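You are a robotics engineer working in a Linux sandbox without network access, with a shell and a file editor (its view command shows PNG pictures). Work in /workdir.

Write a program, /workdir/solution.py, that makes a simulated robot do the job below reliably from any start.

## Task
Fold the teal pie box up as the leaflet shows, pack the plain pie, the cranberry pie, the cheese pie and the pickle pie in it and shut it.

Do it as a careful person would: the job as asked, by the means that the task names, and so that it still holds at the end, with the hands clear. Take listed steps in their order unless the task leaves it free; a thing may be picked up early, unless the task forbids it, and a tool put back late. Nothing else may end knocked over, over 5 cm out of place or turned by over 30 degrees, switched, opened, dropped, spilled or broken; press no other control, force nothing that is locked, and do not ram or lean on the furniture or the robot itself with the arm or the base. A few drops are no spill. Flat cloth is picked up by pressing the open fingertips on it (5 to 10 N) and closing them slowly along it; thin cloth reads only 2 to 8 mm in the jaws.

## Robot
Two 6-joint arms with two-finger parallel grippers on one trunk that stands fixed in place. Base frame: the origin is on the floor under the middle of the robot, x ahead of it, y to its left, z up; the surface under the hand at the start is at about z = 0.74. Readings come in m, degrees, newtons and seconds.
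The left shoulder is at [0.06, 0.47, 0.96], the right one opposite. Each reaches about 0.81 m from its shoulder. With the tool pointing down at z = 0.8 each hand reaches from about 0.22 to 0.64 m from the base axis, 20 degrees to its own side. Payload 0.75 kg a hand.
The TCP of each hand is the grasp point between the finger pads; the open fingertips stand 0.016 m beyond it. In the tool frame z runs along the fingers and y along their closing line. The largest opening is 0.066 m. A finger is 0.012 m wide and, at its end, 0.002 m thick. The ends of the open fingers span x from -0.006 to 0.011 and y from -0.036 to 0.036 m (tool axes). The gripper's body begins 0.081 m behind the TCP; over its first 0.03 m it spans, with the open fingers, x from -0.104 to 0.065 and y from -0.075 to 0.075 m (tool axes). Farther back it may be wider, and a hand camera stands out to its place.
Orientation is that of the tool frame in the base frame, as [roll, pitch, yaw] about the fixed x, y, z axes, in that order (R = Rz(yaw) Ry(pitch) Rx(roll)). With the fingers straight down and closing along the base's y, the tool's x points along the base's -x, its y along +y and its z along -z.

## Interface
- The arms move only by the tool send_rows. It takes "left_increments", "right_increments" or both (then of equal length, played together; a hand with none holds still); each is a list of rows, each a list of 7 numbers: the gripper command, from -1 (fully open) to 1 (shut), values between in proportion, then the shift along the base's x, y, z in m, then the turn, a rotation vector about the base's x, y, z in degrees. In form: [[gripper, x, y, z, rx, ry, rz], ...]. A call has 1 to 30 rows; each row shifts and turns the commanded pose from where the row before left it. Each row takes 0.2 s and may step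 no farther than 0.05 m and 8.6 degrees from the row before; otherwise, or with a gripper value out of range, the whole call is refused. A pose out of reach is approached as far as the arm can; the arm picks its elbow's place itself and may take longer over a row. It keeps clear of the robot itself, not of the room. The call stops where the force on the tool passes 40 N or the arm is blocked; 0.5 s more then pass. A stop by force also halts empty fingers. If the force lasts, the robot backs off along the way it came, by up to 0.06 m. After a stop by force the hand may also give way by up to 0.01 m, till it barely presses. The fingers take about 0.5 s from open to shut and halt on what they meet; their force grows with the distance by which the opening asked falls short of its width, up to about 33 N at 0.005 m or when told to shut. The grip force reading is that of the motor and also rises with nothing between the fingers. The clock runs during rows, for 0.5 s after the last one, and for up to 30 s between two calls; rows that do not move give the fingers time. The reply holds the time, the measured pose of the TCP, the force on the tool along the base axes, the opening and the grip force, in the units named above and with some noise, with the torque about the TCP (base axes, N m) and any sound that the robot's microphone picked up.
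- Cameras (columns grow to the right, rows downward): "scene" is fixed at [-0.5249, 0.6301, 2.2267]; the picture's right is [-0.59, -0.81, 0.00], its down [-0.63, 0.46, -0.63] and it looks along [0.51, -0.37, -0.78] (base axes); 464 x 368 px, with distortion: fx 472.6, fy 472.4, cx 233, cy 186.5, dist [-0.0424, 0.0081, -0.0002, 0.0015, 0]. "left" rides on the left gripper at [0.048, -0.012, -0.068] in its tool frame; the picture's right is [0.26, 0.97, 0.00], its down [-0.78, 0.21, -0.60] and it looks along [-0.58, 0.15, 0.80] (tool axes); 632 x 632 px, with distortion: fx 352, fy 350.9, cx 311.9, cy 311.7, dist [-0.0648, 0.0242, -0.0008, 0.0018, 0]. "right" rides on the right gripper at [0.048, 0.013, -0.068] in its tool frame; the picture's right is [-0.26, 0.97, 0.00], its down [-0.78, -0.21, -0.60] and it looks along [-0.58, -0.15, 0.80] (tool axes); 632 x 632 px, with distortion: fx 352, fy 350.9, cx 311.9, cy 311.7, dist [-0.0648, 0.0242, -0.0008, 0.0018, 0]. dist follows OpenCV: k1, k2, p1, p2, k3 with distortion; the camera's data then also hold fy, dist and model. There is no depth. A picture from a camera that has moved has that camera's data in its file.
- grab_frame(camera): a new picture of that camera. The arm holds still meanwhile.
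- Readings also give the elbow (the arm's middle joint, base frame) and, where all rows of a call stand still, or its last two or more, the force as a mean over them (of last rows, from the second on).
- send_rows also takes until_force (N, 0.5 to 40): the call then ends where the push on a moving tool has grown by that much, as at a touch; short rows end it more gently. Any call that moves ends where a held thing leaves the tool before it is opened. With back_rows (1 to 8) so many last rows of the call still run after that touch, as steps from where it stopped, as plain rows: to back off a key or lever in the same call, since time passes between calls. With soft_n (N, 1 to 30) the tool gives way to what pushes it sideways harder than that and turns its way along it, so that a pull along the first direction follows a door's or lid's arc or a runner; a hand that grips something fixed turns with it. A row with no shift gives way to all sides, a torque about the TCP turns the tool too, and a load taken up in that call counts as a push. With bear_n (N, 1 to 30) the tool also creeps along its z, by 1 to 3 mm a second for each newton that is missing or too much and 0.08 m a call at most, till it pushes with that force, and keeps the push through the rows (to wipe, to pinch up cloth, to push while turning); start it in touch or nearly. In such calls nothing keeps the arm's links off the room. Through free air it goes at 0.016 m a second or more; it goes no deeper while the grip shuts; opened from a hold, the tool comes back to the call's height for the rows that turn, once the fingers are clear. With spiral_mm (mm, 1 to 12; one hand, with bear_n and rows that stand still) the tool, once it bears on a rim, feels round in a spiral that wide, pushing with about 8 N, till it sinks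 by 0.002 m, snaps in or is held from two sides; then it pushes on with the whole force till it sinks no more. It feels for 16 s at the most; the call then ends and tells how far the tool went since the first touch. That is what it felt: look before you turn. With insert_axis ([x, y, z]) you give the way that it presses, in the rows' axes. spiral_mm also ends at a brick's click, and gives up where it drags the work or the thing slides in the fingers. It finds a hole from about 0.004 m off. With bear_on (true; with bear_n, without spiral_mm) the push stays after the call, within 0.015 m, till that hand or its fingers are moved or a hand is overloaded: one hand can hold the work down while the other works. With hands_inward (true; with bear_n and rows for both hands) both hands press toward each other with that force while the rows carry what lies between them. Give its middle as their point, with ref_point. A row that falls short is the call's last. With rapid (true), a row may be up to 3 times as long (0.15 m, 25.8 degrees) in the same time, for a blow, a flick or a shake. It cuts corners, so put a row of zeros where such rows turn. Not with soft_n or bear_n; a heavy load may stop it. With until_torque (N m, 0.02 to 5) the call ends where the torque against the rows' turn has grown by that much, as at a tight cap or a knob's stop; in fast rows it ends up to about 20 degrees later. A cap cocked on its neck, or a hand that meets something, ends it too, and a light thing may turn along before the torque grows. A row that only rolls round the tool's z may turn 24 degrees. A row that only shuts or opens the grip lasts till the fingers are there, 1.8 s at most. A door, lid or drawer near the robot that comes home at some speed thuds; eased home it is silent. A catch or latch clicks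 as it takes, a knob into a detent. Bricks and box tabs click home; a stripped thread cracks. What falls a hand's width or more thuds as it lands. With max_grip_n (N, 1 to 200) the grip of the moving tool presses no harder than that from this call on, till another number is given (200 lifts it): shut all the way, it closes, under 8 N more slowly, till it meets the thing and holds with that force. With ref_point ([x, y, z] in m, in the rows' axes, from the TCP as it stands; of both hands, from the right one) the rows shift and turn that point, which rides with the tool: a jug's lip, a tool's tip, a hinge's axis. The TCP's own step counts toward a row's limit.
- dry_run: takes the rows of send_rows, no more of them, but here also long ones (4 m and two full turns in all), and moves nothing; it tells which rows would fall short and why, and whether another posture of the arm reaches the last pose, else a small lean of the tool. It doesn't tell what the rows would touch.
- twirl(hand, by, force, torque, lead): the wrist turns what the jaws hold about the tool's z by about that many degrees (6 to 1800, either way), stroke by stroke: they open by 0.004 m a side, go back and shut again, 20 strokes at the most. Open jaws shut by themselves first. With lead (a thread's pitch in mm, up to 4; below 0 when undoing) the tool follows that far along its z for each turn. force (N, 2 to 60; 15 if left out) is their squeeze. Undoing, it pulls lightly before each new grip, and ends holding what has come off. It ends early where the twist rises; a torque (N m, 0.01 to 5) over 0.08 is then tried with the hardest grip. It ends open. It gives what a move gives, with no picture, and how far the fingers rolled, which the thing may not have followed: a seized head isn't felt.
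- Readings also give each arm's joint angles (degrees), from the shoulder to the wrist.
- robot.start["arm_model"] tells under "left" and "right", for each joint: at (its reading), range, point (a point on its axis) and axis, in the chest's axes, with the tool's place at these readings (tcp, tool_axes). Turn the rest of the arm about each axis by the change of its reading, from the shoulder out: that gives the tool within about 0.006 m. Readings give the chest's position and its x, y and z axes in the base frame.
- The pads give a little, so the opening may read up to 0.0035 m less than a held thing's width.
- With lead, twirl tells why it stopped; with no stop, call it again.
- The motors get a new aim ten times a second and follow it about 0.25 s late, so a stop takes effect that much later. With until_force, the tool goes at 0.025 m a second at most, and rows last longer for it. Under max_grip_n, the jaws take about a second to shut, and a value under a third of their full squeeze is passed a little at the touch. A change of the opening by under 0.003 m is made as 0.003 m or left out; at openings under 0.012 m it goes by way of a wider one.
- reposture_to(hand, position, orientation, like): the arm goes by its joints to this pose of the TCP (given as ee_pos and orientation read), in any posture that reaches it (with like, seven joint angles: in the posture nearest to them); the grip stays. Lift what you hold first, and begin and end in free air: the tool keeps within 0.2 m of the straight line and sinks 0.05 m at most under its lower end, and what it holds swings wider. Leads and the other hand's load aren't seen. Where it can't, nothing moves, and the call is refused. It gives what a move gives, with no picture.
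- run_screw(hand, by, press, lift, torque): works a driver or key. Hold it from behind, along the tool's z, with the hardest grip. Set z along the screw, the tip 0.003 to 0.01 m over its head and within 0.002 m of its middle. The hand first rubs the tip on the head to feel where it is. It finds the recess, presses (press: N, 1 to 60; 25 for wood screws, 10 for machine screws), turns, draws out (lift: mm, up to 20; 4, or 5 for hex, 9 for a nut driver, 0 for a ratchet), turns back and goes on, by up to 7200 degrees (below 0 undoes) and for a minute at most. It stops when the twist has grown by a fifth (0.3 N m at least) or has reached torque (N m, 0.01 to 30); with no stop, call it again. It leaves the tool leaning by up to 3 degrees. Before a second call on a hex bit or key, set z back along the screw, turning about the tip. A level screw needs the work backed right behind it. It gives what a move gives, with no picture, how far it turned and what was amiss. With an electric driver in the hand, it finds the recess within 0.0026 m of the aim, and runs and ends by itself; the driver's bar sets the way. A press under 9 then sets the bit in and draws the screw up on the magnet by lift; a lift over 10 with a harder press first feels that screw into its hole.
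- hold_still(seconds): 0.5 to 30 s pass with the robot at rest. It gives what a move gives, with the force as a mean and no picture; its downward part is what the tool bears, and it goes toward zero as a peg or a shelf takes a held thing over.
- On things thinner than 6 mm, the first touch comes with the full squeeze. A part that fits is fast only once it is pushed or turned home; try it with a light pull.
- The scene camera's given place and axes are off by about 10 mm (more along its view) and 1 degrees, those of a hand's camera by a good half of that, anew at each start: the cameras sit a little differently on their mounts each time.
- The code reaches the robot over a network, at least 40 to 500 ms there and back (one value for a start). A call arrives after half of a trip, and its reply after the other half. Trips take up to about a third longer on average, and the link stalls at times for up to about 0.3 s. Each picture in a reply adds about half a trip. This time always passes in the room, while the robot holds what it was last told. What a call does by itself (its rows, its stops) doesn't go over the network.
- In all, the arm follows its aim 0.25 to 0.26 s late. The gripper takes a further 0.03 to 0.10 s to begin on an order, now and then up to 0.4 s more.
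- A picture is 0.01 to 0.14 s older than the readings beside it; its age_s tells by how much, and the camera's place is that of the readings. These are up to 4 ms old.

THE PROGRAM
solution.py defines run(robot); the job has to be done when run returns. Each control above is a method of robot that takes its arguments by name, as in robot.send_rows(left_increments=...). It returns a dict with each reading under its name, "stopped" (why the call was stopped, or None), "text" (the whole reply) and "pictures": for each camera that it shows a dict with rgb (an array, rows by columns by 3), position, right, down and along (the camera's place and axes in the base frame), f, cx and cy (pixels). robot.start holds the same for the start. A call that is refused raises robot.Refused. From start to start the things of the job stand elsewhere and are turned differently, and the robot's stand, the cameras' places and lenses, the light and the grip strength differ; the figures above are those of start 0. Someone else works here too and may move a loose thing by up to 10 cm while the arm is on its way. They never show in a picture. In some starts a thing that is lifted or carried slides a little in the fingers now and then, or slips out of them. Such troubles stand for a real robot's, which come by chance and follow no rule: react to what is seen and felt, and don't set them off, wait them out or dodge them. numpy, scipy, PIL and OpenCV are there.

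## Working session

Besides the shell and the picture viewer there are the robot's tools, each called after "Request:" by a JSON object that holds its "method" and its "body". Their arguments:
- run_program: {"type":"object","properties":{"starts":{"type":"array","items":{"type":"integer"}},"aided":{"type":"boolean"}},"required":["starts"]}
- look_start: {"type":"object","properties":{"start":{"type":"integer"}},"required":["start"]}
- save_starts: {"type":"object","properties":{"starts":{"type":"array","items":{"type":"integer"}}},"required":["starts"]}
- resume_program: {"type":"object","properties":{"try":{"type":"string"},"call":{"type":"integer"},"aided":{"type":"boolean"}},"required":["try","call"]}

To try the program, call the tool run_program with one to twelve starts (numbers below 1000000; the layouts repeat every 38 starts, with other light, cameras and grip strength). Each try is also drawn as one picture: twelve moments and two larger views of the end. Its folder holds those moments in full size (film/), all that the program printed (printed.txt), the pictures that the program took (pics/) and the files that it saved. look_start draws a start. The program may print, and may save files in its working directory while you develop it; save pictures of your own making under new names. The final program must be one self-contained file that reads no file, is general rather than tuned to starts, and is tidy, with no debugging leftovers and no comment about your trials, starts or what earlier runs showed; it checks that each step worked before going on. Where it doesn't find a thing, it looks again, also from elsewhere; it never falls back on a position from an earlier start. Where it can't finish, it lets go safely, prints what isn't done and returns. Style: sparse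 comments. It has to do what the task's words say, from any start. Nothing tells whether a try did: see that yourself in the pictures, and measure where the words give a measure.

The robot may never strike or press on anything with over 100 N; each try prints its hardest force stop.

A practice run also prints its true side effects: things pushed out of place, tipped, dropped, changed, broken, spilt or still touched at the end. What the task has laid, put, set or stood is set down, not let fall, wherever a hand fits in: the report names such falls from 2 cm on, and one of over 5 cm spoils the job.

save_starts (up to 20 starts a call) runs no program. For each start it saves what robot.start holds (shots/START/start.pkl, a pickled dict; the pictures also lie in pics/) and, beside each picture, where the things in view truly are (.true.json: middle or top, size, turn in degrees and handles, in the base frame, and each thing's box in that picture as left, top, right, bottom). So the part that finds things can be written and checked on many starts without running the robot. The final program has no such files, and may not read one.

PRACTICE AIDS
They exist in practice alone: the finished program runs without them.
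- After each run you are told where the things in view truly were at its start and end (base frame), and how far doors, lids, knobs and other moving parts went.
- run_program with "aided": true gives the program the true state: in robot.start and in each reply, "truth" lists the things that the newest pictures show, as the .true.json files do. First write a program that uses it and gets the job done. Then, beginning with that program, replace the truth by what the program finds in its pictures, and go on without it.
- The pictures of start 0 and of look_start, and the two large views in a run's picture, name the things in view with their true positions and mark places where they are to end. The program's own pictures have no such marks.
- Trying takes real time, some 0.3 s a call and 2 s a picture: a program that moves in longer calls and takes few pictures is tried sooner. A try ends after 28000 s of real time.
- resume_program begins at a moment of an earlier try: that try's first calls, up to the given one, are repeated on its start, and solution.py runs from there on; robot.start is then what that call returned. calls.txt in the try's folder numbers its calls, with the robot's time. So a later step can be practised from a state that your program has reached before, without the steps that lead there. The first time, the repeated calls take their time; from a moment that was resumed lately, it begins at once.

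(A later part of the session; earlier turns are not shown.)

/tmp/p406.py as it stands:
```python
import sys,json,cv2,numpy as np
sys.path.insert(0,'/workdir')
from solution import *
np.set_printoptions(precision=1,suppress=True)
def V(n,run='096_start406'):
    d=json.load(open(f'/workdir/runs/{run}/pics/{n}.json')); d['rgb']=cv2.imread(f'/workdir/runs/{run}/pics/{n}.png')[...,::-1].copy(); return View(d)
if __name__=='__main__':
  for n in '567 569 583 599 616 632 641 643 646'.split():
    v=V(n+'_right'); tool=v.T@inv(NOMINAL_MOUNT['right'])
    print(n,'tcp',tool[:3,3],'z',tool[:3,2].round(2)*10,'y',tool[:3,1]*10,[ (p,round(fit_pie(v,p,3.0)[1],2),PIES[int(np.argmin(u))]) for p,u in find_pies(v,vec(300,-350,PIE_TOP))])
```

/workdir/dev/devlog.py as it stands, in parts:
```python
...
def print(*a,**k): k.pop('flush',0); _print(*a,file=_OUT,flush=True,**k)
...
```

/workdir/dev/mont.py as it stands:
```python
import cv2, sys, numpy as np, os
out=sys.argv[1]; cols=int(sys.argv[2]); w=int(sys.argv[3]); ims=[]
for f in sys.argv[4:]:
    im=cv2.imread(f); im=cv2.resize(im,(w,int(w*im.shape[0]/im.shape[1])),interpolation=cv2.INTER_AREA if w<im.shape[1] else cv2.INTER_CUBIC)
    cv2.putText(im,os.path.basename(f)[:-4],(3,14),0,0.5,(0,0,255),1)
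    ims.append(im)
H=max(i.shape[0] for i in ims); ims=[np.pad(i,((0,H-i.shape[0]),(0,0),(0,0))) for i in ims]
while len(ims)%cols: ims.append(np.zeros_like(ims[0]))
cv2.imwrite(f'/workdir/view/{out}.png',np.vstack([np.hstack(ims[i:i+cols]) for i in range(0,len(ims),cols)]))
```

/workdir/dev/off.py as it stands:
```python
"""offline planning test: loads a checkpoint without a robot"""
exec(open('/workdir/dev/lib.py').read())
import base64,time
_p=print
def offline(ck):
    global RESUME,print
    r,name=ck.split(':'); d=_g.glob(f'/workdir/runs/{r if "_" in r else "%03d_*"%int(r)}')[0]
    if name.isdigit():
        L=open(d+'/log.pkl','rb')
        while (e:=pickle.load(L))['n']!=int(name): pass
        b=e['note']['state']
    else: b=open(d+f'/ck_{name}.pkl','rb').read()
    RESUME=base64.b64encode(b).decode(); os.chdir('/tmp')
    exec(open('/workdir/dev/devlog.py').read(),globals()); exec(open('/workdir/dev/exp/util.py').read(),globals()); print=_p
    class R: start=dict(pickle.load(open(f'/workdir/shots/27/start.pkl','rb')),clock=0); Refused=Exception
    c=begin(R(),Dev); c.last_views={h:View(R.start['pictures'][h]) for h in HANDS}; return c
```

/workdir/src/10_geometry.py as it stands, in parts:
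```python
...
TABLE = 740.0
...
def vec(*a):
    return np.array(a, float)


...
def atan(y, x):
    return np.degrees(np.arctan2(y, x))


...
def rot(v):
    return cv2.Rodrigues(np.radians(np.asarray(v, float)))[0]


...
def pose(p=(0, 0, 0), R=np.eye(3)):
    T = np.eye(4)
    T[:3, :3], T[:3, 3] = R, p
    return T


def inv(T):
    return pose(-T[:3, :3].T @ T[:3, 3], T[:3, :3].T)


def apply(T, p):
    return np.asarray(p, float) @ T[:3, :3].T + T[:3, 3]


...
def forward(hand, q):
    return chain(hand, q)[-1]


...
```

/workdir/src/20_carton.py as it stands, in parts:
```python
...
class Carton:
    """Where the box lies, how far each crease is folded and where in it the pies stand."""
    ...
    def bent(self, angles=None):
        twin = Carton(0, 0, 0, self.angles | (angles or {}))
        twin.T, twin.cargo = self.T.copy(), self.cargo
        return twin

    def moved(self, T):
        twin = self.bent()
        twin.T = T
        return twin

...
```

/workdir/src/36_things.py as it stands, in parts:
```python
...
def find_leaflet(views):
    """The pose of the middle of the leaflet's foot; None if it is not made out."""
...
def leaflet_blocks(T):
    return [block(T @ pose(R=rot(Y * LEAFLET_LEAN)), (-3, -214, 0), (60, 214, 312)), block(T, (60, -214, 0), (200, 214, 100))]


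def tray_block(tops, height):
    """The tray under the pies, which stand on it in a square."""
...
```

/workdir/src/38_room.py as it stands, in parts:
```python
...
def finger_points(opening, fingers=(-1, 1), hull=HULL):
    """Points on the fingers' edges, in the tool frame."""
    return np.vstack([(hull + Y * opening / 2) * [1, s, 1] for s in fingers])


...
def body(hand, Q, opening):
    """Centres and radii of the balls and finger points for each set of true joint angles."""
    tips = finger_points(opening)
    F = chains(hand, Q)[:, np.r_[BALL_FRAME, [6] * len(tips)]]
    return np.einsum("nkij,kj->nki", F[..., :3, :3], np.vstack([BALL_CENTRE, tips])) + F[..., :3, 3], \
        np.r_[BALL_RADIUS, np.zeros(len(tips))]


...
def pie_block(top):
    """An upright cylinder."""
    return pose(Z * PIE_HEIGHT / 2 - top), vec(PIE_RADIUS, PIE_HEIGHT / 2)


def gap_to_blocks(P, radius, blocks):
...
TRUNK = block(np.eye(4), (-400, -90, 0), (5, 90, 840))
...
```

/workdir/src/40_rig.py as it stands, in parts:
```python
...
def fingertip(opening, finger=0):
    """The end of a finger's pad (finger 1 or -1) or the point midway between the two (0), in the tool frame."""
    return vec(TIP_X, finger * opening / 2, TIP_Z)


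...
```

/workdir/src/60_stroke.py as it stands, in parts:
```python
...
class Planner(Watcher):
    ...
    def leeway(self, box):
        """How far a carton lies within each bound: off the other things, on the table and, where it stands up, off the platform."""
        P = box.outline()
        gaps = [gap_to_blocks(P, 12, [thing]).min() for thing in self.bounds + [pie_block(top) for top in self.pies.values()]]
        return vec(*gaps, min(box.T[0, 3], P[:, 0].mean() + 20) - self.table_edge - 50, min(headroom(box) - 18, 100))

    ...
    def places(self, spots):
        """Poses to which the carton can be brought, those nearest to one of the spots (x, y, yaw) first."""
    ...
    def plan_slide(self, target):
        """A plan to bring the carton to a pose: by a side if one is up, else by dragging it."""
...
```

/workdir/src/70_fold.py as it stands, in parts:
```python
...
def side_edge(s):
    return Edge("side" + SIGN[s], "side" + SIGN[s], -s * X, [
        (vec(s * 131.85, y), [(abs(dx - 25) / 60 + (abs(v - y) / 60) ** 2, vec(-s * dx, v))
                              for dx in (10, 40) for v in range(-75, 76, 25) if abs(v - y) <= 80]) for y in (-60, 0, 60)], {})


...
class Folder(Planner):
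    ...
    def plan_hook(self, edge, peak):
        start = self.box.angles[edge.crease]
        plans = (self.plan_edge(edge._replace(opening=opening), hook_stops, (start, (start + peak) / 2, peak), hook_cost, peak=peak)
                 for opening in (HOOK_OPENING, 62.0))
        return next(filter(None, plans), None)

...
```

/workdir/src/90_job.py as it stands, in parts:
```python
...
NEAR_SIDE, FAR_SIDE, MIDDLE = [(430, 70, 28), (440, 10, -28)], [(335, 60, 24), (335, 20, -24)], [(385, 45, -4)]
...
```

View /workdir/view/m406.png

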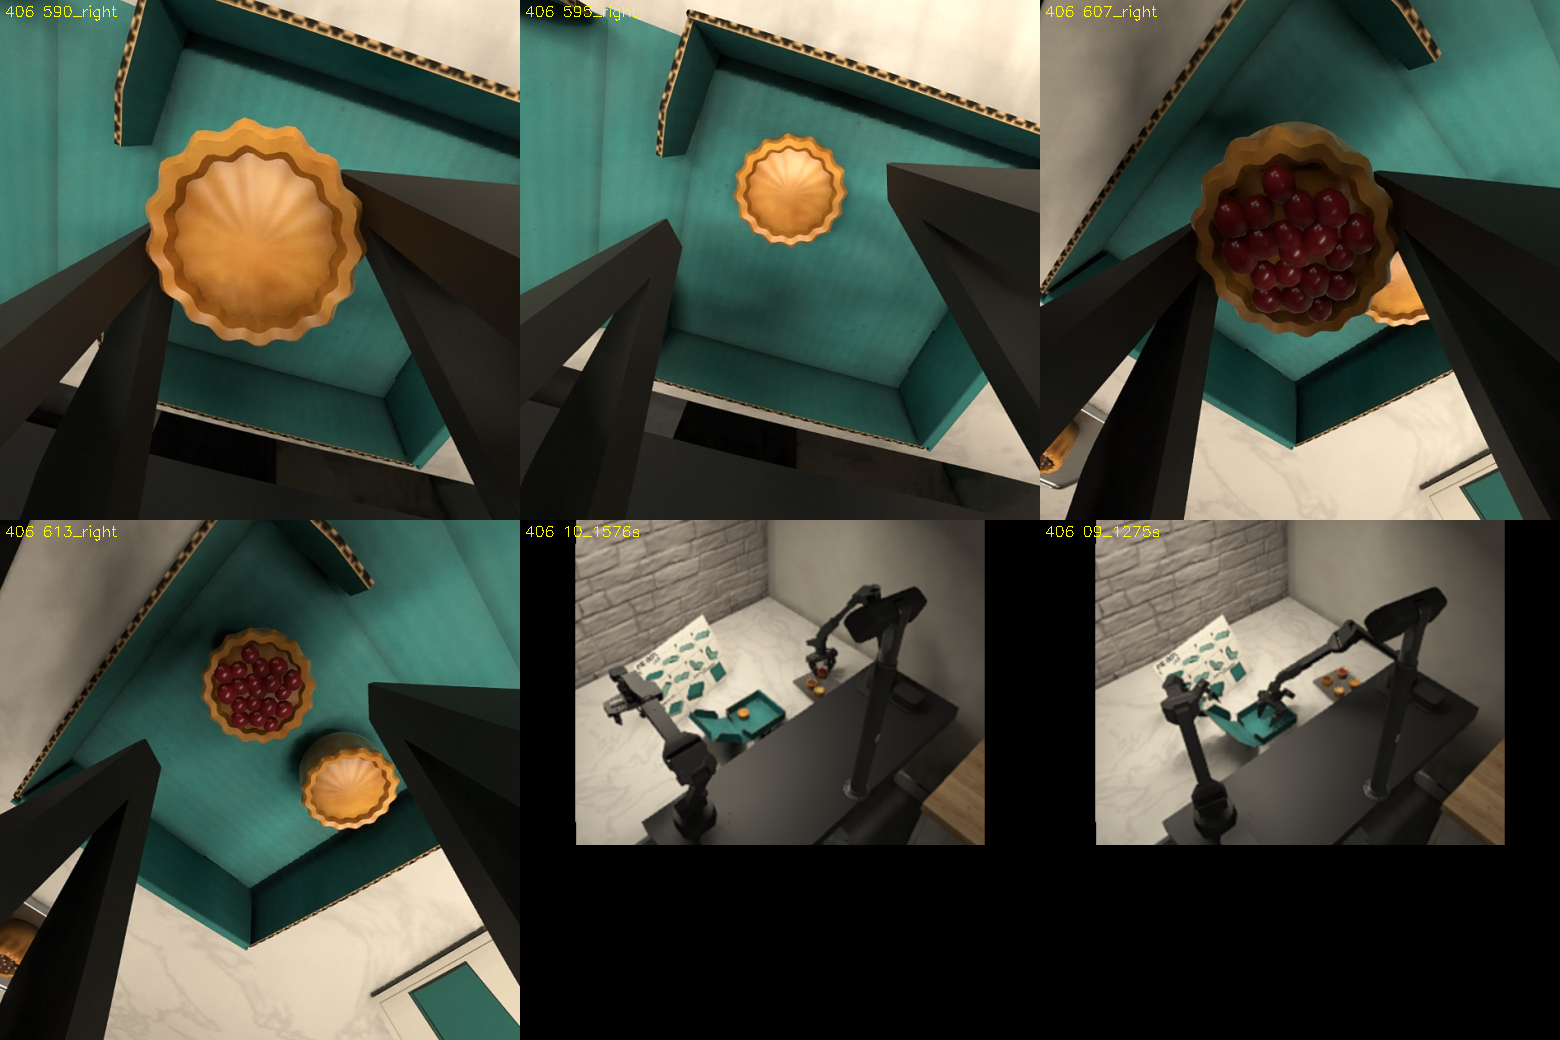

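```bash
cd /workdir && cat > /tmp/p406c.py <<'E'
exec(open('/tmp/p406.py').read().split("if __name")[0])
a=vec(60.5,49,56.4,-10.5,64.4,-143.2); b=vec(12.6,9.7,128.8,1.9,49.5,28)
for q in np.linspace(a,b,16):
    P,r=body('right',q,66); T=forward('right',q)
    print(apply(T,fingertip(66,1)),apply(T,fingertip(66,-1)),gap_to_blocks(P,r,[pie_block(vec(344,-318,775))]).min().round(1))
print(finger_points(66,(1,)))
E
python3 /tmp/p406c.py; grep -h "not where it was" runs/0[6-9]*/dev.txt | grep pie | wc -l; grep "pie is not where" runs/0[6-9]*/dev.txt | grep astray
```

```text
[400.9   1.4 825.1] [370.9  60.1 822.5] 273.6
[410.1 -32.  823.2] [395.5  32.4 823.5] 247.4
[415.7 -64.4 821.5] [417.7   1.5 824.1] 224.4
[418.1 -95.6 820.2] [436.7 -32.4 824.2] 204.0
[ 417.9 -125.1  819.1] [452.  -68.8 823.9] 178.4
[ 415.6 -152.9  818.2] [ 463.  -107.2  823.2] 153.5
[ 411.6 -178.9  817.6] [ 469.2 -147.   822.2] 130.4
[ 406.5 -203.3  817.1] [ 470.4 -187.4  820.8] 108.3
[ 400.4 -226.4  816.6] [ 466.4 -227.5  819.3] 87.3
[ 393.7 -248.3  816. ] [ 457.2 -266.4  817.7] 68.5
[ 386.5 -269.4  815.3] [ 443.1 -303.4  816. ] 52.8
[ 378.7 -290.   814.3] [ 424.5 -337.6  814.4] 42.0
[ 370.1 -310.4  813. ] [ 401.9 -368.3  812.9] 38.1
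[ 360.5 -330.8  811.2] [ 376.1 -394.9  811.6] 35.7
[ 349.4 -351.2  809. ] [ 347.8 -417.2  810.4] 34.1
[ 336.7 -371.5  806.3] [ 317.9 -434.7  809.4] 40.8
[[ -1.7  33.   16. ]
 [ -1.7  35.6  16. ]
 [  7.9  33.   16. ]
 [  7.9  35.6  16. ]
 [ -3.5  33.   11. ]
 [ -3.5  37.7  11. ]
 [  8.9  33.   11. ]
 [  8.9  37.7  11. ]
 [ -5.7  33.    5. ]
 [ -5.7  40.3   5. ]
 [ 10.2  33.    5. ]
 [ 10.2  40.3   5. ]
 [ -7.9  33.   -1. ]
 [ -7.9  42.8  -1. ]
 [ 11.4  33.   -1. ]
 [ 11.4  42.8  -1. ]
 [-10.4  33.   -8. ]
 [-10.4  45.8  -8. ]
 [ 12.8  33.   -8. ]
 [ 12.8  45.8  -8. ]
 [-13.3  33.  -16. ]
 [-13.3  49.2 -16. ]
 [ 14.5  33.  -16. ]
 [ 14.5  49.2 -16. ]
 [-16.5  33.  -25. ]
 [-16.5  53.  -25. ]
 [ 16.3  33.  -25. ]
 [ 16.3  53.  -25. ]
 [-20.2  33.  -35. ]
 [-20.2  57.3 -35. ]
 [ 18.4  33.  -35. ]
 [ 18.4  57.3 -35. ]
 [-24.5  33.  -47. ]
 [-24.5  62.4 -47. ]
 [ 20.9  33.  -47. ]
 [ 20.9  62.4 -47. ]
 [-29.9  33.  -62. ]
 [-29.9  62.4 -62. ]
 [ 24.   33.  -62. ]
 [ 24.   62.4 -62. ]]
29
runs/062_start20/dev.txt:675   astray the pickle pie is not where it was
runs/075_start9/dev.txt:549   astray the cranberry pie is not where it was
runs/076_start25/dev.txt:596   astray the plain pie is not where it was
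runs/077_start29/dev.txt:504   astray the plain pie is not where it was
runs/079_start41/dev.txt:514   astray the plain pie is not where it was
runs/080_start51/dev.txt:478   astray the plain pie is not where it was
runs/080_start52/dev.txt:522   astray the cranberry pie is not where it was
runs/081_start122/dev.txt:613   astray the pickle pie is not where it was
runs/081_start134/dev.txt:478   astray the plain pie is not where it was
runs/081_start139/dev.txt:651   astray the pickle pie is not where it was
runs/081_start147/dev.txt:528   astray the cranberry pie is not where it was
runs/082_start155/dev.txt:605   astray the cheese pie is not where it was
runs/082_start156/dev.txt:565   astray the cranberry pie is not where it was
runs/082_start160/dev.txt:564   astray the pickle pie is not where it was
runs/082_start177/dev.txt:629   astray the pickle pie is not where it was
```

```bash
cd /workdir && P=runs/096_start376/pics; python3 /tmp/mont.py view/m376.png 5 380 $(for n in 102_scene 104_left 109_right 111_right 144_left 177_left 184_left 189_left 206_right 228_right 230_right 238_left 240_left 242_left 349_left; do echo $P/$n.png; done); for d in runs/0[6-9]*; do s=${d##*start}; if [ $((s%38)) = 34 ]; then echo $d $(ls $d | tr '\n' ' '); grep -m14 -E "SEE|SLIDE|PLAN|RECOVER" $d/dev.txt | cut -c1-120; fi; done; cat src/38_room.py | sed -n 60,117p; grep -n "def leaflet_blocks" -B2 -A8 src/*.py; sed -n 1,68p src/36_things.py
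```

```text
runs/077_start34 calls.txt ck_s0.pkl ck_s1.pkl ck_s2.pkl ck_s3.pkl ck_s4.pkl ck_s5.pkl ck_s6.pkl ck_s7.pkl ck_s8.pkl ck_s9.pkl dev.txt film.png printed.txt solution.py
44 PLAN 1.93 l-1 at [122, 1, 22] z [-23, -27, -93] y [-96, -9, 27] ease 28 hold [-40, -25]
63 SEE l [314, 163] 25 side+=11/10 fear+=0/0 bear+=-0/0 || box=317,166,25
63 PLAN 1.42 l-1 at [122, 10, 23] z [-31, -59, -74] y [-89, -8, 44] ease 24 hold [-40, -25]
84 SEE l [313, 163] 25 side+=90/90 fear+=-24/-23 bear+=3/-23! || box=316,165,25
84 SLIDE to [315, 100] 32
86 PLAN 0.25 l+0 at [87, 27, 38] z [0, 0, -100] y [100, 0, 0] ease 29 
94 SEE l [314, 97] 32 bear+=3/-23! || side+=88 box=318,102,32
94 PLAN 2.17 r-1 at [-120, -64, 20] z [11, 56, -82] y [95, 17, 25] ease 16 hold [12, -49]
110 RECOVER <run_path>.Astray: stopped in row 3 (left hand): the force on the tool passed its limit at 40 N (the reading
120 SEE l [318, 103] 32 bear+=3/-23! side-=0/0 fear-=1/0 bear-=0/0 || box=320,105,32
120 PLAN 2.13 r+1 at [-122, -59, 23] z [11, 56, -82] y [-96, -16, -25] ease 17 hold [12, -49]
129 RECOVER <run_path>.Astray: stopped in row 4 (left hand): the force on the tool passed its limit at 40 N (the reading
138 SEE l [322, 105] 32 bear+=3/-23! side-=1/1 fear-=1/0 bear-=-0/0 || box=324,107,32
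138 PLAN 2.12 r-1 at [-119, -58, 19] z [10, 22, -97] y [98, 17, 14] ease 22 hold [16, -49]
runs/096_start376 calls.txt film film.png pics printed.txt solution.py
ON_HAND, BULKY = BALL_FRAME == 6, np.flatnonzero(BALL_RADIUS > 20)[9:]
COARSE = np.r_[3:len(BALLS), len(BALLS) + np.flatnonzero(np.tile(np.isin(TIP_Z - HULL[:, 2], (0, 24, 51, 78)), 2))]


def body(hand, Q, opening):
    """Centres and radii of the balls and finger points for each set of true joint angles."""
    tips = finger_points(opening)
    F = chains(hand, Q)[:, np.r_[BALL_FRAME, [6] * len(tips)]]
    return np.einsum("nkij,kj->nki", F[..., :3, :3], np.vstack([BALL_CENTRE, tips])) + F[..., :3, 3], \
        np.r_[BALL_RADIUS, np.zeros(len(tips))]


def block(T, low, high):
    """An obstacle: a box between two corners in the frame T."""
    low, high = vec(*low), vec(*high)
    return inv(T @ pose((low + high) / 2)), (high - low) / 2


def panel_blocks(carton, skip=()):
    return [block(T, (*outline.min(0), -CARD / 2), (*outline.max(0), CARD / 2))
            for (name, T), outline in zip(carton.frames().items(), OUTLINES) if name not in skip and name[:3] != "tab"] + \
        [pie_block(carton.at(*top)) for top in carton.cargo]


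def pie_block(top):
    """An upright cylinder."""
    return pose(Z * PIE_HEIGHT / 2 - top), vec(PIE_RADIUS, PIE_HEIGHT / 2)


def gap_to_blocks(P, radius, blocks):
    gap = np.full(P.shape[:-1], np.inf)
    for T, half in blocks:
        p = np.abs(apply(T, P))
        d = (p if len(half) == 3 else np.stack([np.hypot(p[..., 0], p[..., 1]), p[..., 2]], -1)) - half
        gap = np.minimum(gap, np.linalg.norm(np.maximum(d, 0), axis=-1) + np.minimum(d.max(-1), 0))
    return gap - radius


def gap_between(P, radius, others, other_radius):
    d2 = (P * P).sum(-1)[..., None] + (others * others).sum(-1) - 2 * P @ others.T
    return (np.sqrt(np.maximum(d2, 0)) - other_radius).min(-1) - radius


PLATFORM = block(np.eye(4), (-400, -700, 0), (177, 700, 840))
TRUNK = block(np.eye(4), (-400, -90, 0), (5, 90, 840))


def headroom(carton):
    """How far what stands up of a carton is from the platform, under which only the flat blank fits."""
    P = carton.outline()
    return P[P[:, 2] > TABLE + 34, 0].min(initial=np.inf) - 172


def gap_to_self(hand, Q, opening):
    """For each set of joint commands, the gap to the platform and the arm's own base, into which the robot will not go."""
    P, radius = body(hand, Q, opening)
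    base = np.linalg.norm(P[:, 12:] - SHOULDER[hand], axis=-1) - radius[12:] - 105
    return np.minimum(gap_to_blocks(P[:, 2:], radius[2:], [PLATFORM]).min(1), base.min(1))
src/36_things.py-55-
src/36_things.py-56-
src/36_things.py:57:def leaflet_blocks(T):
src/36_things.py-58-    return [block(T @ pose(R=rot(Y * LEAFLET_LEAN)), (-3, -214, 0), (60, 214, 312)), block(T, (60, -214, 0), (200, 214, 100))]
src/36_things.py-59-
src/36_things.py-60-
src/36_things.py-61-def tray_block(tops, height):
src/36_things.py-62-    """The tray under the pies, which stand on it in a square."""
src/36_things.py-63-    middle = vec(*tops.mean(0)[:2], TABLE)
src/36_things.py-64-    corners = (tops - middle)[:, :2] @ [1, 1j]
src/36_things.py-65-    if np.ptp(np.abs(corners)) > 12:
# ---------------------------------------------------------------- finding the leaflet and the pies

LEAFLET_LEAN = 29.5
# The teal drawings on the leaflet: across, up, half width, half height.
DRAWINGS = np.array([(154, 224, 43, 18), (54, 234, 40, 16), (-46, 234, 40, 16), (-149, 234, 43, 16), (153, 148, 41, 19), (54, 147, 42, 16),
                     (-43, 143, 25, 26), (-141, 142, 25, 30), (154, 58, 42, 27), (28, 58, 53, 34), (-123, 54, 40, 38)], float)
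PIE_RADIUS, PIE_HEIGHT, PIE_TOP = 25.5, 32.0, TABLE + 35
PIES = ("plain", "cranberry", "cheese", "pickle")
TOPPINGS = np.array([(0.3, -0.45, 0.2), (0.85, 0.0, -0.5), (0.12, -0.45, 0.25), (0.3, -0.22, -0.65)])  # log r/g, log b/g, log brightness


def ring(count):
    angles = np.arange(count) * 360 / count
    return np.stack([cos(angles), sin(angles), 0 * angles], 1)


def shown(view, P):
    """Pixels of points, and whether the picture shows them."""
    u = view.project(P)
    seen = view.inside(u) & ((P - view.T[:3, 3]) @ view.T[:3, 2] > 30)
    return u, seen & (pick(view.hidden, u) == 0)


def pick(image, u):
    return image[np.clip(u[..., 1] + 0.5, 0, image.shape[0] - 1).astype(int), np.clip(u[..., 0] + 0.5, 0, image.shape[1] - 1).astype(int)]


def spread(places, points):
    """The points of a thing on the table for each of its places (x, y, yaw)."""
    c, s = cos(places[:, 2:]), sin(places[:, 2:])
    x, y, z = points.T
    return np.stack([places[:, :1] + c * x - s * y, places[:, 1:2] + s * x + c * y, TABLE + z + 0 * c], -1)


def find_leaflet(views):
    """The pose of the middle of the leaflet's foot; None if it is not made out."""
    flat = np.array([np.c_[np.zeros(8), d[:2] + k * ring(8)[:, :2] * d[2:]] for d in DRAWINGS for k in (0.55, 1.3)])
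    points = flat.reshape(-1, 3) @ rot(Y * LEAFLET_LEAN).T

    def scores(places):
        total = 0
        for view in views:
            u, seen = shown(view, spread(places, points))
            ink = (pick(view.teal, u) / 0.18).clip(0, 1)
            ink, paper = (np.where(seen, a, 0).reshape(len(places), -1, 2, 8).mean(-1) for a in (ink, (1 - ink) * (pick(view.grey, u) > 70)))
            total = total + (ink[..., 0] * paper[..., 1]).sum(1)
        return total

    places = lattice(np.arange(430, 850, 14.0), np.arange(-200, 480, 14.0), np.arange(-28, 29, 7.0))
    best = places[np.concatenate([scores(part) for part in np.array_split(places, 12)]).argmax()]
    for step in (4, 1.5):
        places = best + lattice(*[np.arange(-3, 4)] * 3) * [step, step, step / 3]
        best, score = places[scores(places).argmax()], scores(places).max()
    return pose((*best[:2], TABLE), rot(Z * best[2])) if score > 3.5 else None


def leaflet_blocks(T):
    return [block(T @ pose(R=rot(Y * LEAFLET_LEAN)), (-3, -214, 0), (60, 214, 312)), block(T, (60, -214, 0), (200, 214, 100))]


def tray_block(tops, height):
    """The tray under the pies, which stand on it in a square."""
    middle = vec(*tops.mean(0)[:2], TABLE)
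    corners = (tops - middle)[:, :2] @ [1, 1j]
    if np.ptp(np.abs(corners)) > 12:
        return block(pose(middle), (-140, -140, -100), (140, 140, height))
    return block(pose(middle, rot(Z * (np.angle((corners ** 4).sum(), deg=True) / 4 + 45))), (-97, -97, -100), (97, 97, height))
grep: runs/096_start376/dev.txt: No such file or directory
```

View /workdir/view/m376.png

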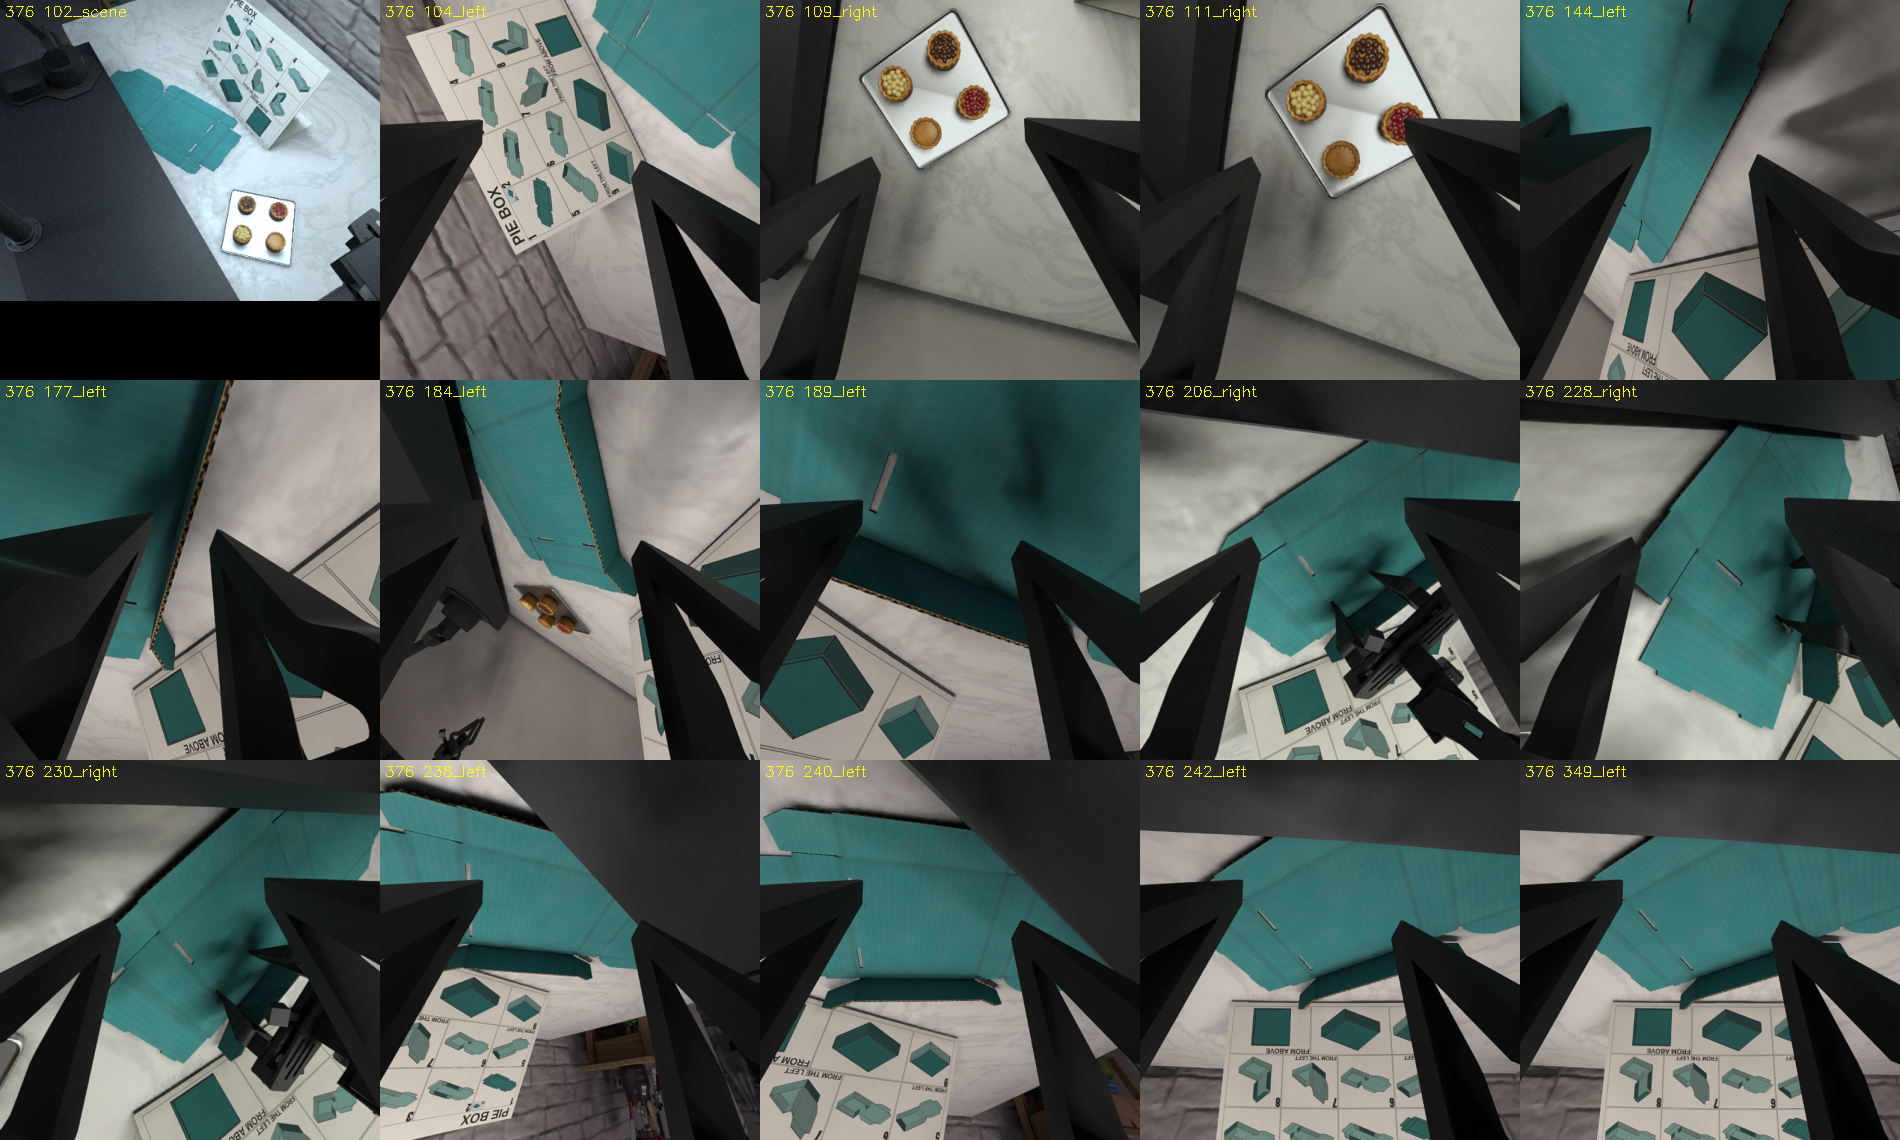

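```bash
cd /workdir && grep -E "SEE|SLIDE|PLAN|RECOVER|==" runs/077_start34/dev.txt | sed -n 14,36p | cut -c1-130; grep -n "def plan_hook" -B32 -A34 src/70_fold.py; cat > /tmp/r376.py <<'E'
exec(open('/workdir/dev/off.py').read())
c=offline('077_start34:s0')
print(c.table_edge,[ (inv(T)[:3,3],atan(inv(T)[1,0],inv(T)[0,0]),h) for T,h in c.bounds])
exec(open('/tmp/p406.py').read().split("if __name")[0].split("suppress=True)")[1])
T=find_leaflet([V('102_scene','096_start376'),V('104_left','096_start376')]); print(T[:3,3],atan(T[1,0],T[0,0]))
print(inv(c.things[1][0])[:3,3]-inv(c.things[1][0])[:3,:3]@vec(130,0,50))
c.box=Carton(305,147,32).bent({'side+':90,'fear+':-29,'bear+':-29,'side-':19})
print(c.leeway(c.box))
t=time.time()
for b in islice(c.places(NEAR_SIDE),40):
    h=c.box; c.box=b; p=c.plan_hook(side_edge(-1),147); c.box=h
    print(b.T[:2,3],round(b.yaw),p and round(p.cost,2),p and bool(c.plan_slide(b.T)),round(time.time()-t))
E
python3 /tmp/r376.py; nproc
```

```text
129 RECOVER <run_path>.Astray: stopped in row 4 (left hand): the force on the tool passed its limit at 40 N (the readings are from
138 SEE l [322, 105] 32 bear+=3/-23! side-=1/1 fear-=1/0 bear-=-0/0 || box=324,107,32
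138 PLAN 2.12 r-1 at [-119, -58, 19] z [10, 22, -97] y [98, 17, 14] ease 22 hold [16, -49]
161 SEE r [322, 109] 34 bear+=2/-23! side-=8/8 fear-=0/0 bear-=8/0! || 
161 SLIDE to [325, 120] 24
163 PLAN 0.24 l+0 at [86, 27, 38] z [1, 0, -100] y [100, 0, 1] ease 32 
171 SEE l [327, 117] 25 bear+=-0/-23! bear-=8/0! || box=330,122,25
171 PLAN 4.75 r+1 at [-120, -66, 22] z [12, 66, -74] y [-97, -9, -23] ease 14 hold [42, -25]
205 SEE r [327, 120] 25 bear+=-0/-23! side-=90/91 fear-=-25/-25 bear-=-24/-27 || 
205 == the fear+ ear is not in
205 SLIDE to [345, 100] 0
208 PLAN 0.26 l+0 at [86, 27, 38] z [1, 0, -100] y [100, 0, 1] ease 27 
216 SEE l [344, 99] 1 bear+=-0/-23! || bear-=-26 box=350,104,0
216 PLAN 1.35 r+1 at [101, -127, 30] z [-9, 35, -93] y [99, 9, -7] ease 15 hold [2, 90]
230 SEE r [343, 101] 0 fear+=78/77 bear+=-0/-23! || side+=85
230 == the fear- ear is not in
230 PLAN 1.12 r-1 at [-97, -120, 35] z [6, 11, -99] y [99, 10, 7] ease 17 hold [2, 90]
239 SEE r [345, 102] 0 bear+=-0/-23! fear-=84/82 || side-=85
239 == the front wall is not locked
239 PLAN 0.89 r-1 at [54, -170, 31] z [-20, 54, -82] y [0, 84, 55] ease 24 
244 PLAN 0.29 l+0 at [88, 3, 38] z [-5, 0, -100] y [-100, 0, 5] ease 22 
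262 SEE r [340, 103] 0 front=17/17 ridge=1/1 inner=2/1 bear+=-0/-23! || side+=90 fear+=80 box=348,105,0
262 PLAN 0.76 r-1 at [6, -169, 40] z [-19, 43, -88] y [0, 90, 44] ease 26 hold [2, 32]
175-        force = load * crease_force(shape, "front" if front < 90 else "ridge", apply(T, fingertip(opening, finger)))
176-        return Stop(T, opening, force * [0, 0, 1] if total > 100 and front == 90 else force, shape)
177-
178-    def squeeze(y, z, opening, wring=0):
179-        R = box.T[:3, :3] @ rot(-X * wring) @ rot(Y * roll) @ aim(-Z, -finger * X)
180-        return Stop(pose(box.at(u, y, z) - R @ fingertip(0), R), opening, NO_FORCE, box.bent(LOCKED))
181-
182-    last = [squeeze(*s) for s in ((-81, 12, 25), (-84, 10, 18), (-88, 11, 0), (-88, 11, 0, 12), (-88, 11, 24), (-88, 65, 24))]
183-    if rolled > 150 and start == 80:
184-        return [squeeze(-81, 65, 36), squeeze(-81, 20, 34)] + last
185-    rolled = min(rolled, 130)
186-    return [stop(start, rolled, 0, 8, 42), stop(start, rolled, 0, 8)] + \
187-        [stop(a, rolled + 13 * (a - start) / (90 - start), (a - start) / (90 - start)) for a in np.linspace(start, 89.9, 4)] + \
188-        [stop(90, total) for total in np.linspace(min(rolled + 28, 144), 147, 10 - int(rolled / 18))] + last
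189-
190-
191-class Folder(Planner):
192-    wrung = 0
193-
194-    def plan_edge(self, edge, stops, angles, cost, hands=HANDS, **how):
195-        """The best plan, over places, hands and fingers, for a stroke on a free edge."""
196-        groups, turn = [], self.box.T[:3, :3].T
197-        for (place, spots), hand in product(edge.places, hands):
198-            points = [loaded(self.box, edge, a, a != angles[0]).point(edge.panel, *place) for a in angles]
199-            options = [(k, finger, lambda box, R=turn @ R, finger=finger, place=place: stops(box, edge, place, box.T[:3, :3] @ R, finger, **how))
200-                       for finger in (1, -1) for k, R in self.reachable(hand, points, cost(self.box, edge.inward, finger), edge.opening, finger)]
201-            groups.append((hand, options, [edge.panel, edge.crease], spots))
202-        return self.best_of(groups)
203-
204-    def plan_nip(self, edge, top, preload):
205-        return self.plan_edge(edge, nip_stops, (0, top), nip_cost, top=top, preload=preload)
206-
207:    def plan_hook(self, edge, peak):
208-        start = self.box.angles[edge.crease]
209-        plans = (self.plan_edge(edge._replace(opening=opening), hook_stops, (start, (start + peak) / 2, peak), hook_cost, peak=peak)
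210-                 for opening in (HOOK_OPENING, 62.0))
211-        return next(filter(None, plans), None)
212-
213-    def plan_prop(self):
214-        """The best plan for getting under the flat front wall, with the other hand's plan for tipping the carton as its hold."""
215-        plans = []
216-        for s, hand in product(self.upright_sides(), HANDS):
217-            tip = self.choose(hand, side_grasps(tip_stops, s, (0, -25, 25)), ["side" + SIGN[s]], tries=6)
218-            plan = tip and self.plan_edge(front_edge(s * 48, None), prop_stops, (13, 44), lambda *how: pad_cost(*how, 36), [self.other(hand)])
219-            if plan and self.apart(plan, tip):
220-                plans.append(plan._replace(cost=plan.cost + tip.cost, hold=tip))
221-        return min(plans, key=lambda plan: plan.cost, default=None)
222-
223-    def plan_ear(self, ear, peak):
224-        turn, end = self.box.T[:3, :3].T, np.sign(ear_spot(ear)[1])
225-        points = [self.box.bent({ear: a}).point(ear, *ear_spot(ear)) for a in (0, 70, peak)]
226-        spots = floor_spots(-end * 20, -end * 50) + (floor_spots(90) if end < 0 else [])
227-        return self.best_of([(hand, [(k, finger, lambda box, R=turn @ R, finger=finger: ear_stops(box, ear, box.T[:3, :3] @ R, finger, peak))
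228-                                     for finger in (1, -1) for k, R in self.reachable(
229-                                         hand, points, ear_cost(self.box, ear, finger), HOOK_OPENING, finger)], [ear], spots)
230-                             for hand in HANDS])
231-
232-    def plan_roll(self):
233-        options = [((roll / 30) ** 2 + abs(u) / 30 + abs(lean - 22) / 20, finger, lambda box, how=(u, roll, finger, lean): roll_stops(box, *how))
234-                   for u in (0, -20, 20) for roll in range(-40, 41, 10) for finger in (1, -1) for lean in (22, 12)]
235-        return self.best_of([(hand, options, ["front", "ridge", "inner"], floor_spots(50, 25, 75)) for hand in HANDS])
236-
237-    def sliding(self, hand, down, near):
238-        """The stops by which a fingertip on the table slides up to an edge: with no weight on it where it would wedge."""
239-        arm, way = self[hand], unit((near.T - down.T)[:3, 3] * [1, 1, 0])
240-        if not down.push.any() or np.linalg.solve(arm.compliance, way) @ (way + Z) > 0:
241-            return [near]
75.0 []
[478.  157.5 740. ] 4.833333333333334
[490.5 155.5 740. ]
[215.1 161.1 165.5  92.2 172.4 100. ]
[430.  80.] 32 2.36 True 8
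[430.  80.] 24 2.51 False 15
[420.  40.] 32 2.63 True 23
[420.  40.] 24 2.94 True 31
[440.  20.] -24 3.03 False 38
[440.  20.] -32 2.59 False 45
[400.  80.] 32 2.64 True 54
[400.  80.] 24 2.94 True 62
[455.  60.] 32 2.6 False 69
[455.  60.] 24 2.83 False 75
[420. 120.] 32 2.3 True 82
[420. 120.] 24 2.51 False 90
[445.  20.] 32 2.59 False 97
[445.  20.] 24 2.81 False 105
[450. 120.] 32 2.42 False 111
[450. 120.] 24 2.65 False 116
[425.  80.] 16 2.72 False 123
[390.  40.] 32 2.22 True 132
[390.  40.] 24 3.06 True 140
[415.  40.] -24 3.15 False 147
[465.   0.] -32 3.16 False 155
[415.  40.] -32 2.59 False 162
[470.  20.] -24 2.99 False 168
[450.  60.] -24 3.0 False 174
[390. 120.] 32 2.59 True 183
[390. 120.] 24 2.53 True 190
[435.  40.] 16 1.88 False 197
[450.  60.] -32 2.95 False 203
[400.  60.] 16 3.14 True 212
[455.  80.] 16 3.08 False 218
[435. 120.] 16 2.52 False 225
[450.  20.] -16 1.94 False 232
[475. 100.] 32 2.94 False 238
[475. 100.] 24 4.33 False 244
[370.  80.] 32 2.28 True 252
[405. 120.] 16 2.45 False 260
[370.  80.] 24 3.18 True 267
[425.  40.] -16 2.96 False 275
[475.  40.] -32 2.91 False 280
[430. 160.] 32 2.71 False 286
2
```

```bash
cd /workdir && cat > /tmp/r376.py <<'E'
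exec(open('/workdir/dev/off.py').read())
c=offline('077_start34:s0')
LX=float(sys.argv[1]) if len(sys.argv)>1 else 484
tops=np.array(list(c.pies.values()))
c.things=leaflet_blocks(pose((LX,157,TABLE),rot(Z*4.5))); c.bounds=[TRUNK,*c.things,tray_block(tops,12)]; c.things.append(tray_block(tops,5))
c.box=Carton(305,147,32).bent({'side+':90,'fear+':-29,'bear+':-29,'side-':19})
E
cat > /tmp/r376b.py <<'E'
exec(open('/tmp/r376.py').read())
print(c.leeway(c.box))
t=time.time()
for b in islice(c.places(NEAR_SIDE),14):
    h=c.box; c.box=b; p=c.plan_hook(side_edge(-1),147); c.box=h
    print(b.T[:2,3],round(b.yaw),p and round(p.cost,2),p and bool(c.plan_slide(b.T)),round(time.time()-t))
for yaw in range(-32,49,8):
  row=[]
  for y in range(0,261,20):
    xs=[x for x in np.arange(280,500,5.) if c.leeway(c.box.moved(Carton(x,y,yaw).T)).min()>=0]
    row.append('%3d'%max(xs) if xs else '  -')
  print('%3d'%yaw,' '.join(row))
E
(python3 /tmp/r376b.py 484 > /tmp/o1 & python3 /tmp/r376b.py 490 > /tmp/o2; wait); cat /tmp/o1 /tmp/o2; sed -n 1,110p src/70_fold.py
```

```text
[145.2   1.6  62.   42.3 215.1 161.1 165.5  92.2 172.4 100. ]
[350. 100.] 8 None None 3
[330. 120.] 16 None None 4
[315. 120.] 24 None None 5
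[340. 140.] 8 None None 6
[320. 160.] 16 None None 7
[315. 180.] 24 None None 8
[305. 100.] 16 None None 8
[320. 100.] 8 None None 9
[290. 100.] 24 None None 9
[330. 180.] 8 None None 10
[285. 100.] 32 None None 11
[330. 100.] 0 None None 11
[295. 140.] 16 None None 12
[310. 140.] 8 None None 12
-32   -   -   -   -   -   -   -   -   -   -   -   -   -   -
-24   -   -   -   -   -   -   -   -   -   -   -   -   -   -
-16   -   -   -   -   -   -   -   -   -   -   - 285 295 310
 -8   -   -   -   -   - 295 295 300 300 305 305 315 325 325
  0   -   -   -   -   - 330 330 330 330 330 340 340 340 350
  8   -   -   -   -   - 350 350 345 345 345 340 340 340 340
 16   -   -   -   -   - 320 330 330 330 325 325 325 320 320
 24   -   -   -   -   - 295 315 315 315 315 310 310 310 305
 32   -   -   -   -   - 285 305 305 305 300 300 300 295 295
 40   -   -   -   - 300 300 295 295 295 290 290 290 285 285
 48   -   -   -   - 280 285 285 280 280 280   -   -   -   -
[145.2   7.4  67.9  42.3 215.1 161.1 165.5  92.2 172.4 100. ]
[340. 120.] 16 None None 3
[325. 120.] 24 5.43 True 6
[355. 100.] 8 None None 7
[315. 100.] 32 None None 12
[345. 140.] 8 None None 13
[330. 160.] 16 None None 14
[315. 100.] 16 None None 14
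[315. 160.] 24 None None 15
[325. 100.] 8 None None 16
[295. 100.] 24 None None 17
[305. 140.] 16 None None 17
[350. 200.] 8 None None 18
[340. 100.] 0 None None 18
[315. 140.] 8 None None 19
-32   -   -   -   -   -   -   -   -   -   -   -   -   -   -
-24   -   -   -   -   -   -   -   -   -   -   -   -   - 280
-16   -   -   -   -   -   -   -   -   - 280 285 290 300 315
 -8   -   -   -   -   - 295 300 305 305 310 310 320 330 330
  0   -   -   -   -   - 340 340 340 340 340 345 350 345 355
  8   -   -   -   -   - 355 355 355 350 350 350 345 345 345
 16   -   -   -   -   - 320 340 335 335 335 330 330 330 325
 24   -   -   -   -   - 295 325 320 320 320 315 315 315 310
 32   -   -   -   -   - 315 310 310 310 310 305 305 305 300
 40   -   -   -   - 305 305 300 300 300 300 295 295 295 290
 48   -   -   -   - 280 290 290 290 285 285 285 280 280 280
# ---------------------------------------------------------------- folding

HOOK_OPENING, WRING_FORCE = 44.0, 14.0
LOCKED = {"front": 89.5, "ridge": 80.0, "inner": 99.0} | {name + n: 90.0 for name in ("side", "fear") for n in SIGN.values()}
CREASE_LENGTH = {name: 40.0 if "ear" in name else 160.0 if name[:4] in ("wing", "flap") else 176.0 for name in CREASES}

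# A free edge by which a crease is folded: its panel, the way to the crease, places along it with the spots for the
# holding hand, how far the creases in between give under the load, and the opening of the working hand.
Edge = namedtuple("Edge", "crease panel inward places flex opening", defaults=[HOOK_OPENING])


def rest_after(peak):
    return max(0.6 * (peak - 15), 0.7 * peak - 18, 0)


def side_edge(s):
    return Edge("side" + SIGN[s], "side" + SIGN[s], -s * X, [
        (vec(s * 131.85, y), [(abs(dx - 25) / 60 + (abs(v - y) / 60) ** 2, vec(-s * dx, v))
                              for dx in (10, 40) for v in range(-75, 76, 25) if abs(v - y) <= 80]) for y in (-60, 0, 60)], {})


def floor_spots(*ys):
    return [(abs(x) / 80 + k / 10, vec(x, y)) for k, y in enumerate(ys) for x in (-25, 0, 25)]


def front_edge(x=0.0, spots=floor_spots(30, 0, 55)):
    return Edge("front", "inner", Y, [(vec(x, -185.3), spots)], {"ridge": 7, "inner": 7})


def lid_edge(crease, flex):
    return Edge(crease, "flap", -Y, [(vec(x, 346.2), floor_spots(0, -25, 25, -45)) for x in (0, -30, 30)], flex)


def loaded(box, edge, angle, load=1.0):
    """The carton with an edge's crease at an angle and the creases in between bent by a share of the full load."""
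    return box.bent({edge.crease: angle} | {c: box.angles[c] + k * min(load, 1) for c, k in edge.flex.items()})


def pad_cost(box, inward, finger, lean_wanted):
    """How well each tool orientation turns a finger's pad to an edge, leaning back from it like a spatula."""
    pad = -finger * ORIENTATIONS[:, :, 1]
    lean = np.degrees(np.arcsin(pad[:, 2]))
    askew = np.degrees(np.arccos(np.clip(unit(pad[:, :2]) @ box.way(*inward)[:2], -1, 1)))
    roll = np.degrees(np.arcsin(np.abs(ORIENTATIONS[:, 2, 0])))
    cost = ((lean - lean_wanted) / 16) ** 2 + (askew / 22) ** 2 + (roll / 45) ** 2
    return np.where((lean > 7) & (lean < lean_wanted + 14) & (askew < 26), cost, np.inf)


def nip_cost(box, inward, finger):
    """The lowest corner of the fingertip has to meet the edge first: a higher one slips over it."""
    corner = -np.sign(ORIENTATIONS[:, 2:, 0]) * ORIENTATIONS[:, :, 0] * TIP_WIDTH
    ahead = corner @ box.way(*inward)
    return np.where((ahead > 0.9) & (corner[:, 2] < -0.9), pad_cost(box, inward, finger, 14) + ((ahead - 1.8) / 4) ** 2, np.inf)


def hook_cost(box, inward, finger):
    return pad_cost(box, inward, finger, 25)


def crease_force(box, crease, p, bend=60.0):
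    """The force at p that holds a crease bent so far beyond its rest."""
    F = box.frames()[crease]
    way = np.cross(F[:3, :3] @ PANELS[crease][2], p - apply(F, vec(*PANELS[crease][1], 0)))
    return way / (way @ way) * CREASE_LENGTH[crease] * np.clip(bend / 36, 0, 1.15)


def nip_stops(box, edge, place, R, finger, top, preload):
    """A fingertip presses on the cut edge of a flat panel and takes it up by friction."""
    inward, start = box.way(*edge.inward), box.angles[edge.crease]
    p = box.point(edge.panel, *place, -CARD / 2)
    gap = max(p[2] - TABLE, 0)
    under, down = min(gap, 7) * (0.25 * inward - Z), -Z * (gap < 7)

    def stop(p, push=NO_FORCE, shape=box, way=Z):
        return Stop(standing(R, edge.opening, finger, p + under), edge.opening, push, shape, way)

    stops = [stop(p - inward * 11 + Z * 36), stop(p - inward * 7), stop(p - inward * 7, 3 * down), stop(p, inward + 2 * down),
             stop(p, inward * preload + 2 * down)]
    for angle in np.linspace(start, top, 8)[1:]:
        shape = loaded(box, edge, angle, (angle - start) / 20)
        p = shape.point(edge.panel, *place, -CARD / 2)
        lift = crease_force(shape, edge.crease, p, 2.4 * (angle - start))
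        chord = unit(np.cross(box.way(*PANELS[edge.crease][2]), lift))
        stops.append(stop(p, chord * preload + lift, shape, unit(lift)))
    after = box.bent({c: max(rest_after(shape.angles[c]), box.angles[c]) for c in (edge.crease, *edge.flex)})
    return stops + [stop(p, NO_FORCE, shape), stop(p - inward * 20 + Z * 12, NO_FORCE, after)]


def hooked(box, edge, place, R, finger, gap=0.0, depth=13.0):
    """The tool's pose with a finger reaching round a panel's free edge to its outer face."""
    F = box.frames()[edge.panel][:3, :3]
    pad = -finger * R[:, 1]
    share = pad @ F[:, 2] if pad @ F @ edge.inward > 0 else 1.0
    for d in np.arange(depth, -1, -0.7):
        T = touching(box, edge.panel, *(place + edge.inward[:2] * d * share), R, edge.opening, finger)
        if apply(T, finger_points(edge.opening))[:, 2].min() > TABLE - 0.3:
            break
    return shifted(T, -box.way(*edge.inward) * gap)


def hook_stops(box, edge, place, R, finger, peak, depth=13.0):
    """A finger gets behind a panel that stands ajar and folds it to the peak angle. The last four stops let it go."""
    start, pad = box.angles[edge.crease], -finger * R[:, 1]
    up = unit(np.cross(pad, box.way(*PANELS[edge.crease][2])))
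    up *= np.sign(up[2])
    first, gap = hooked(box, edge, place, R, finger, 7, depth), box.point(edge.panel, *place)[2] - TABLE - 2.5
    down = -3 * Z * (gap < depth)
    stops = [Stop(shifted(first, up * (depth + 20)), edge.opening, NO_FORCE, box), Stop(first, edge.opening, down, box)]
    for angle in np.r_[start, start + 5, np.linspace(start + 12, peak, int((peak - start) / 14) + 1)]:
        shape = loaded(box, edge, angle, (angle - start) / 12)
```

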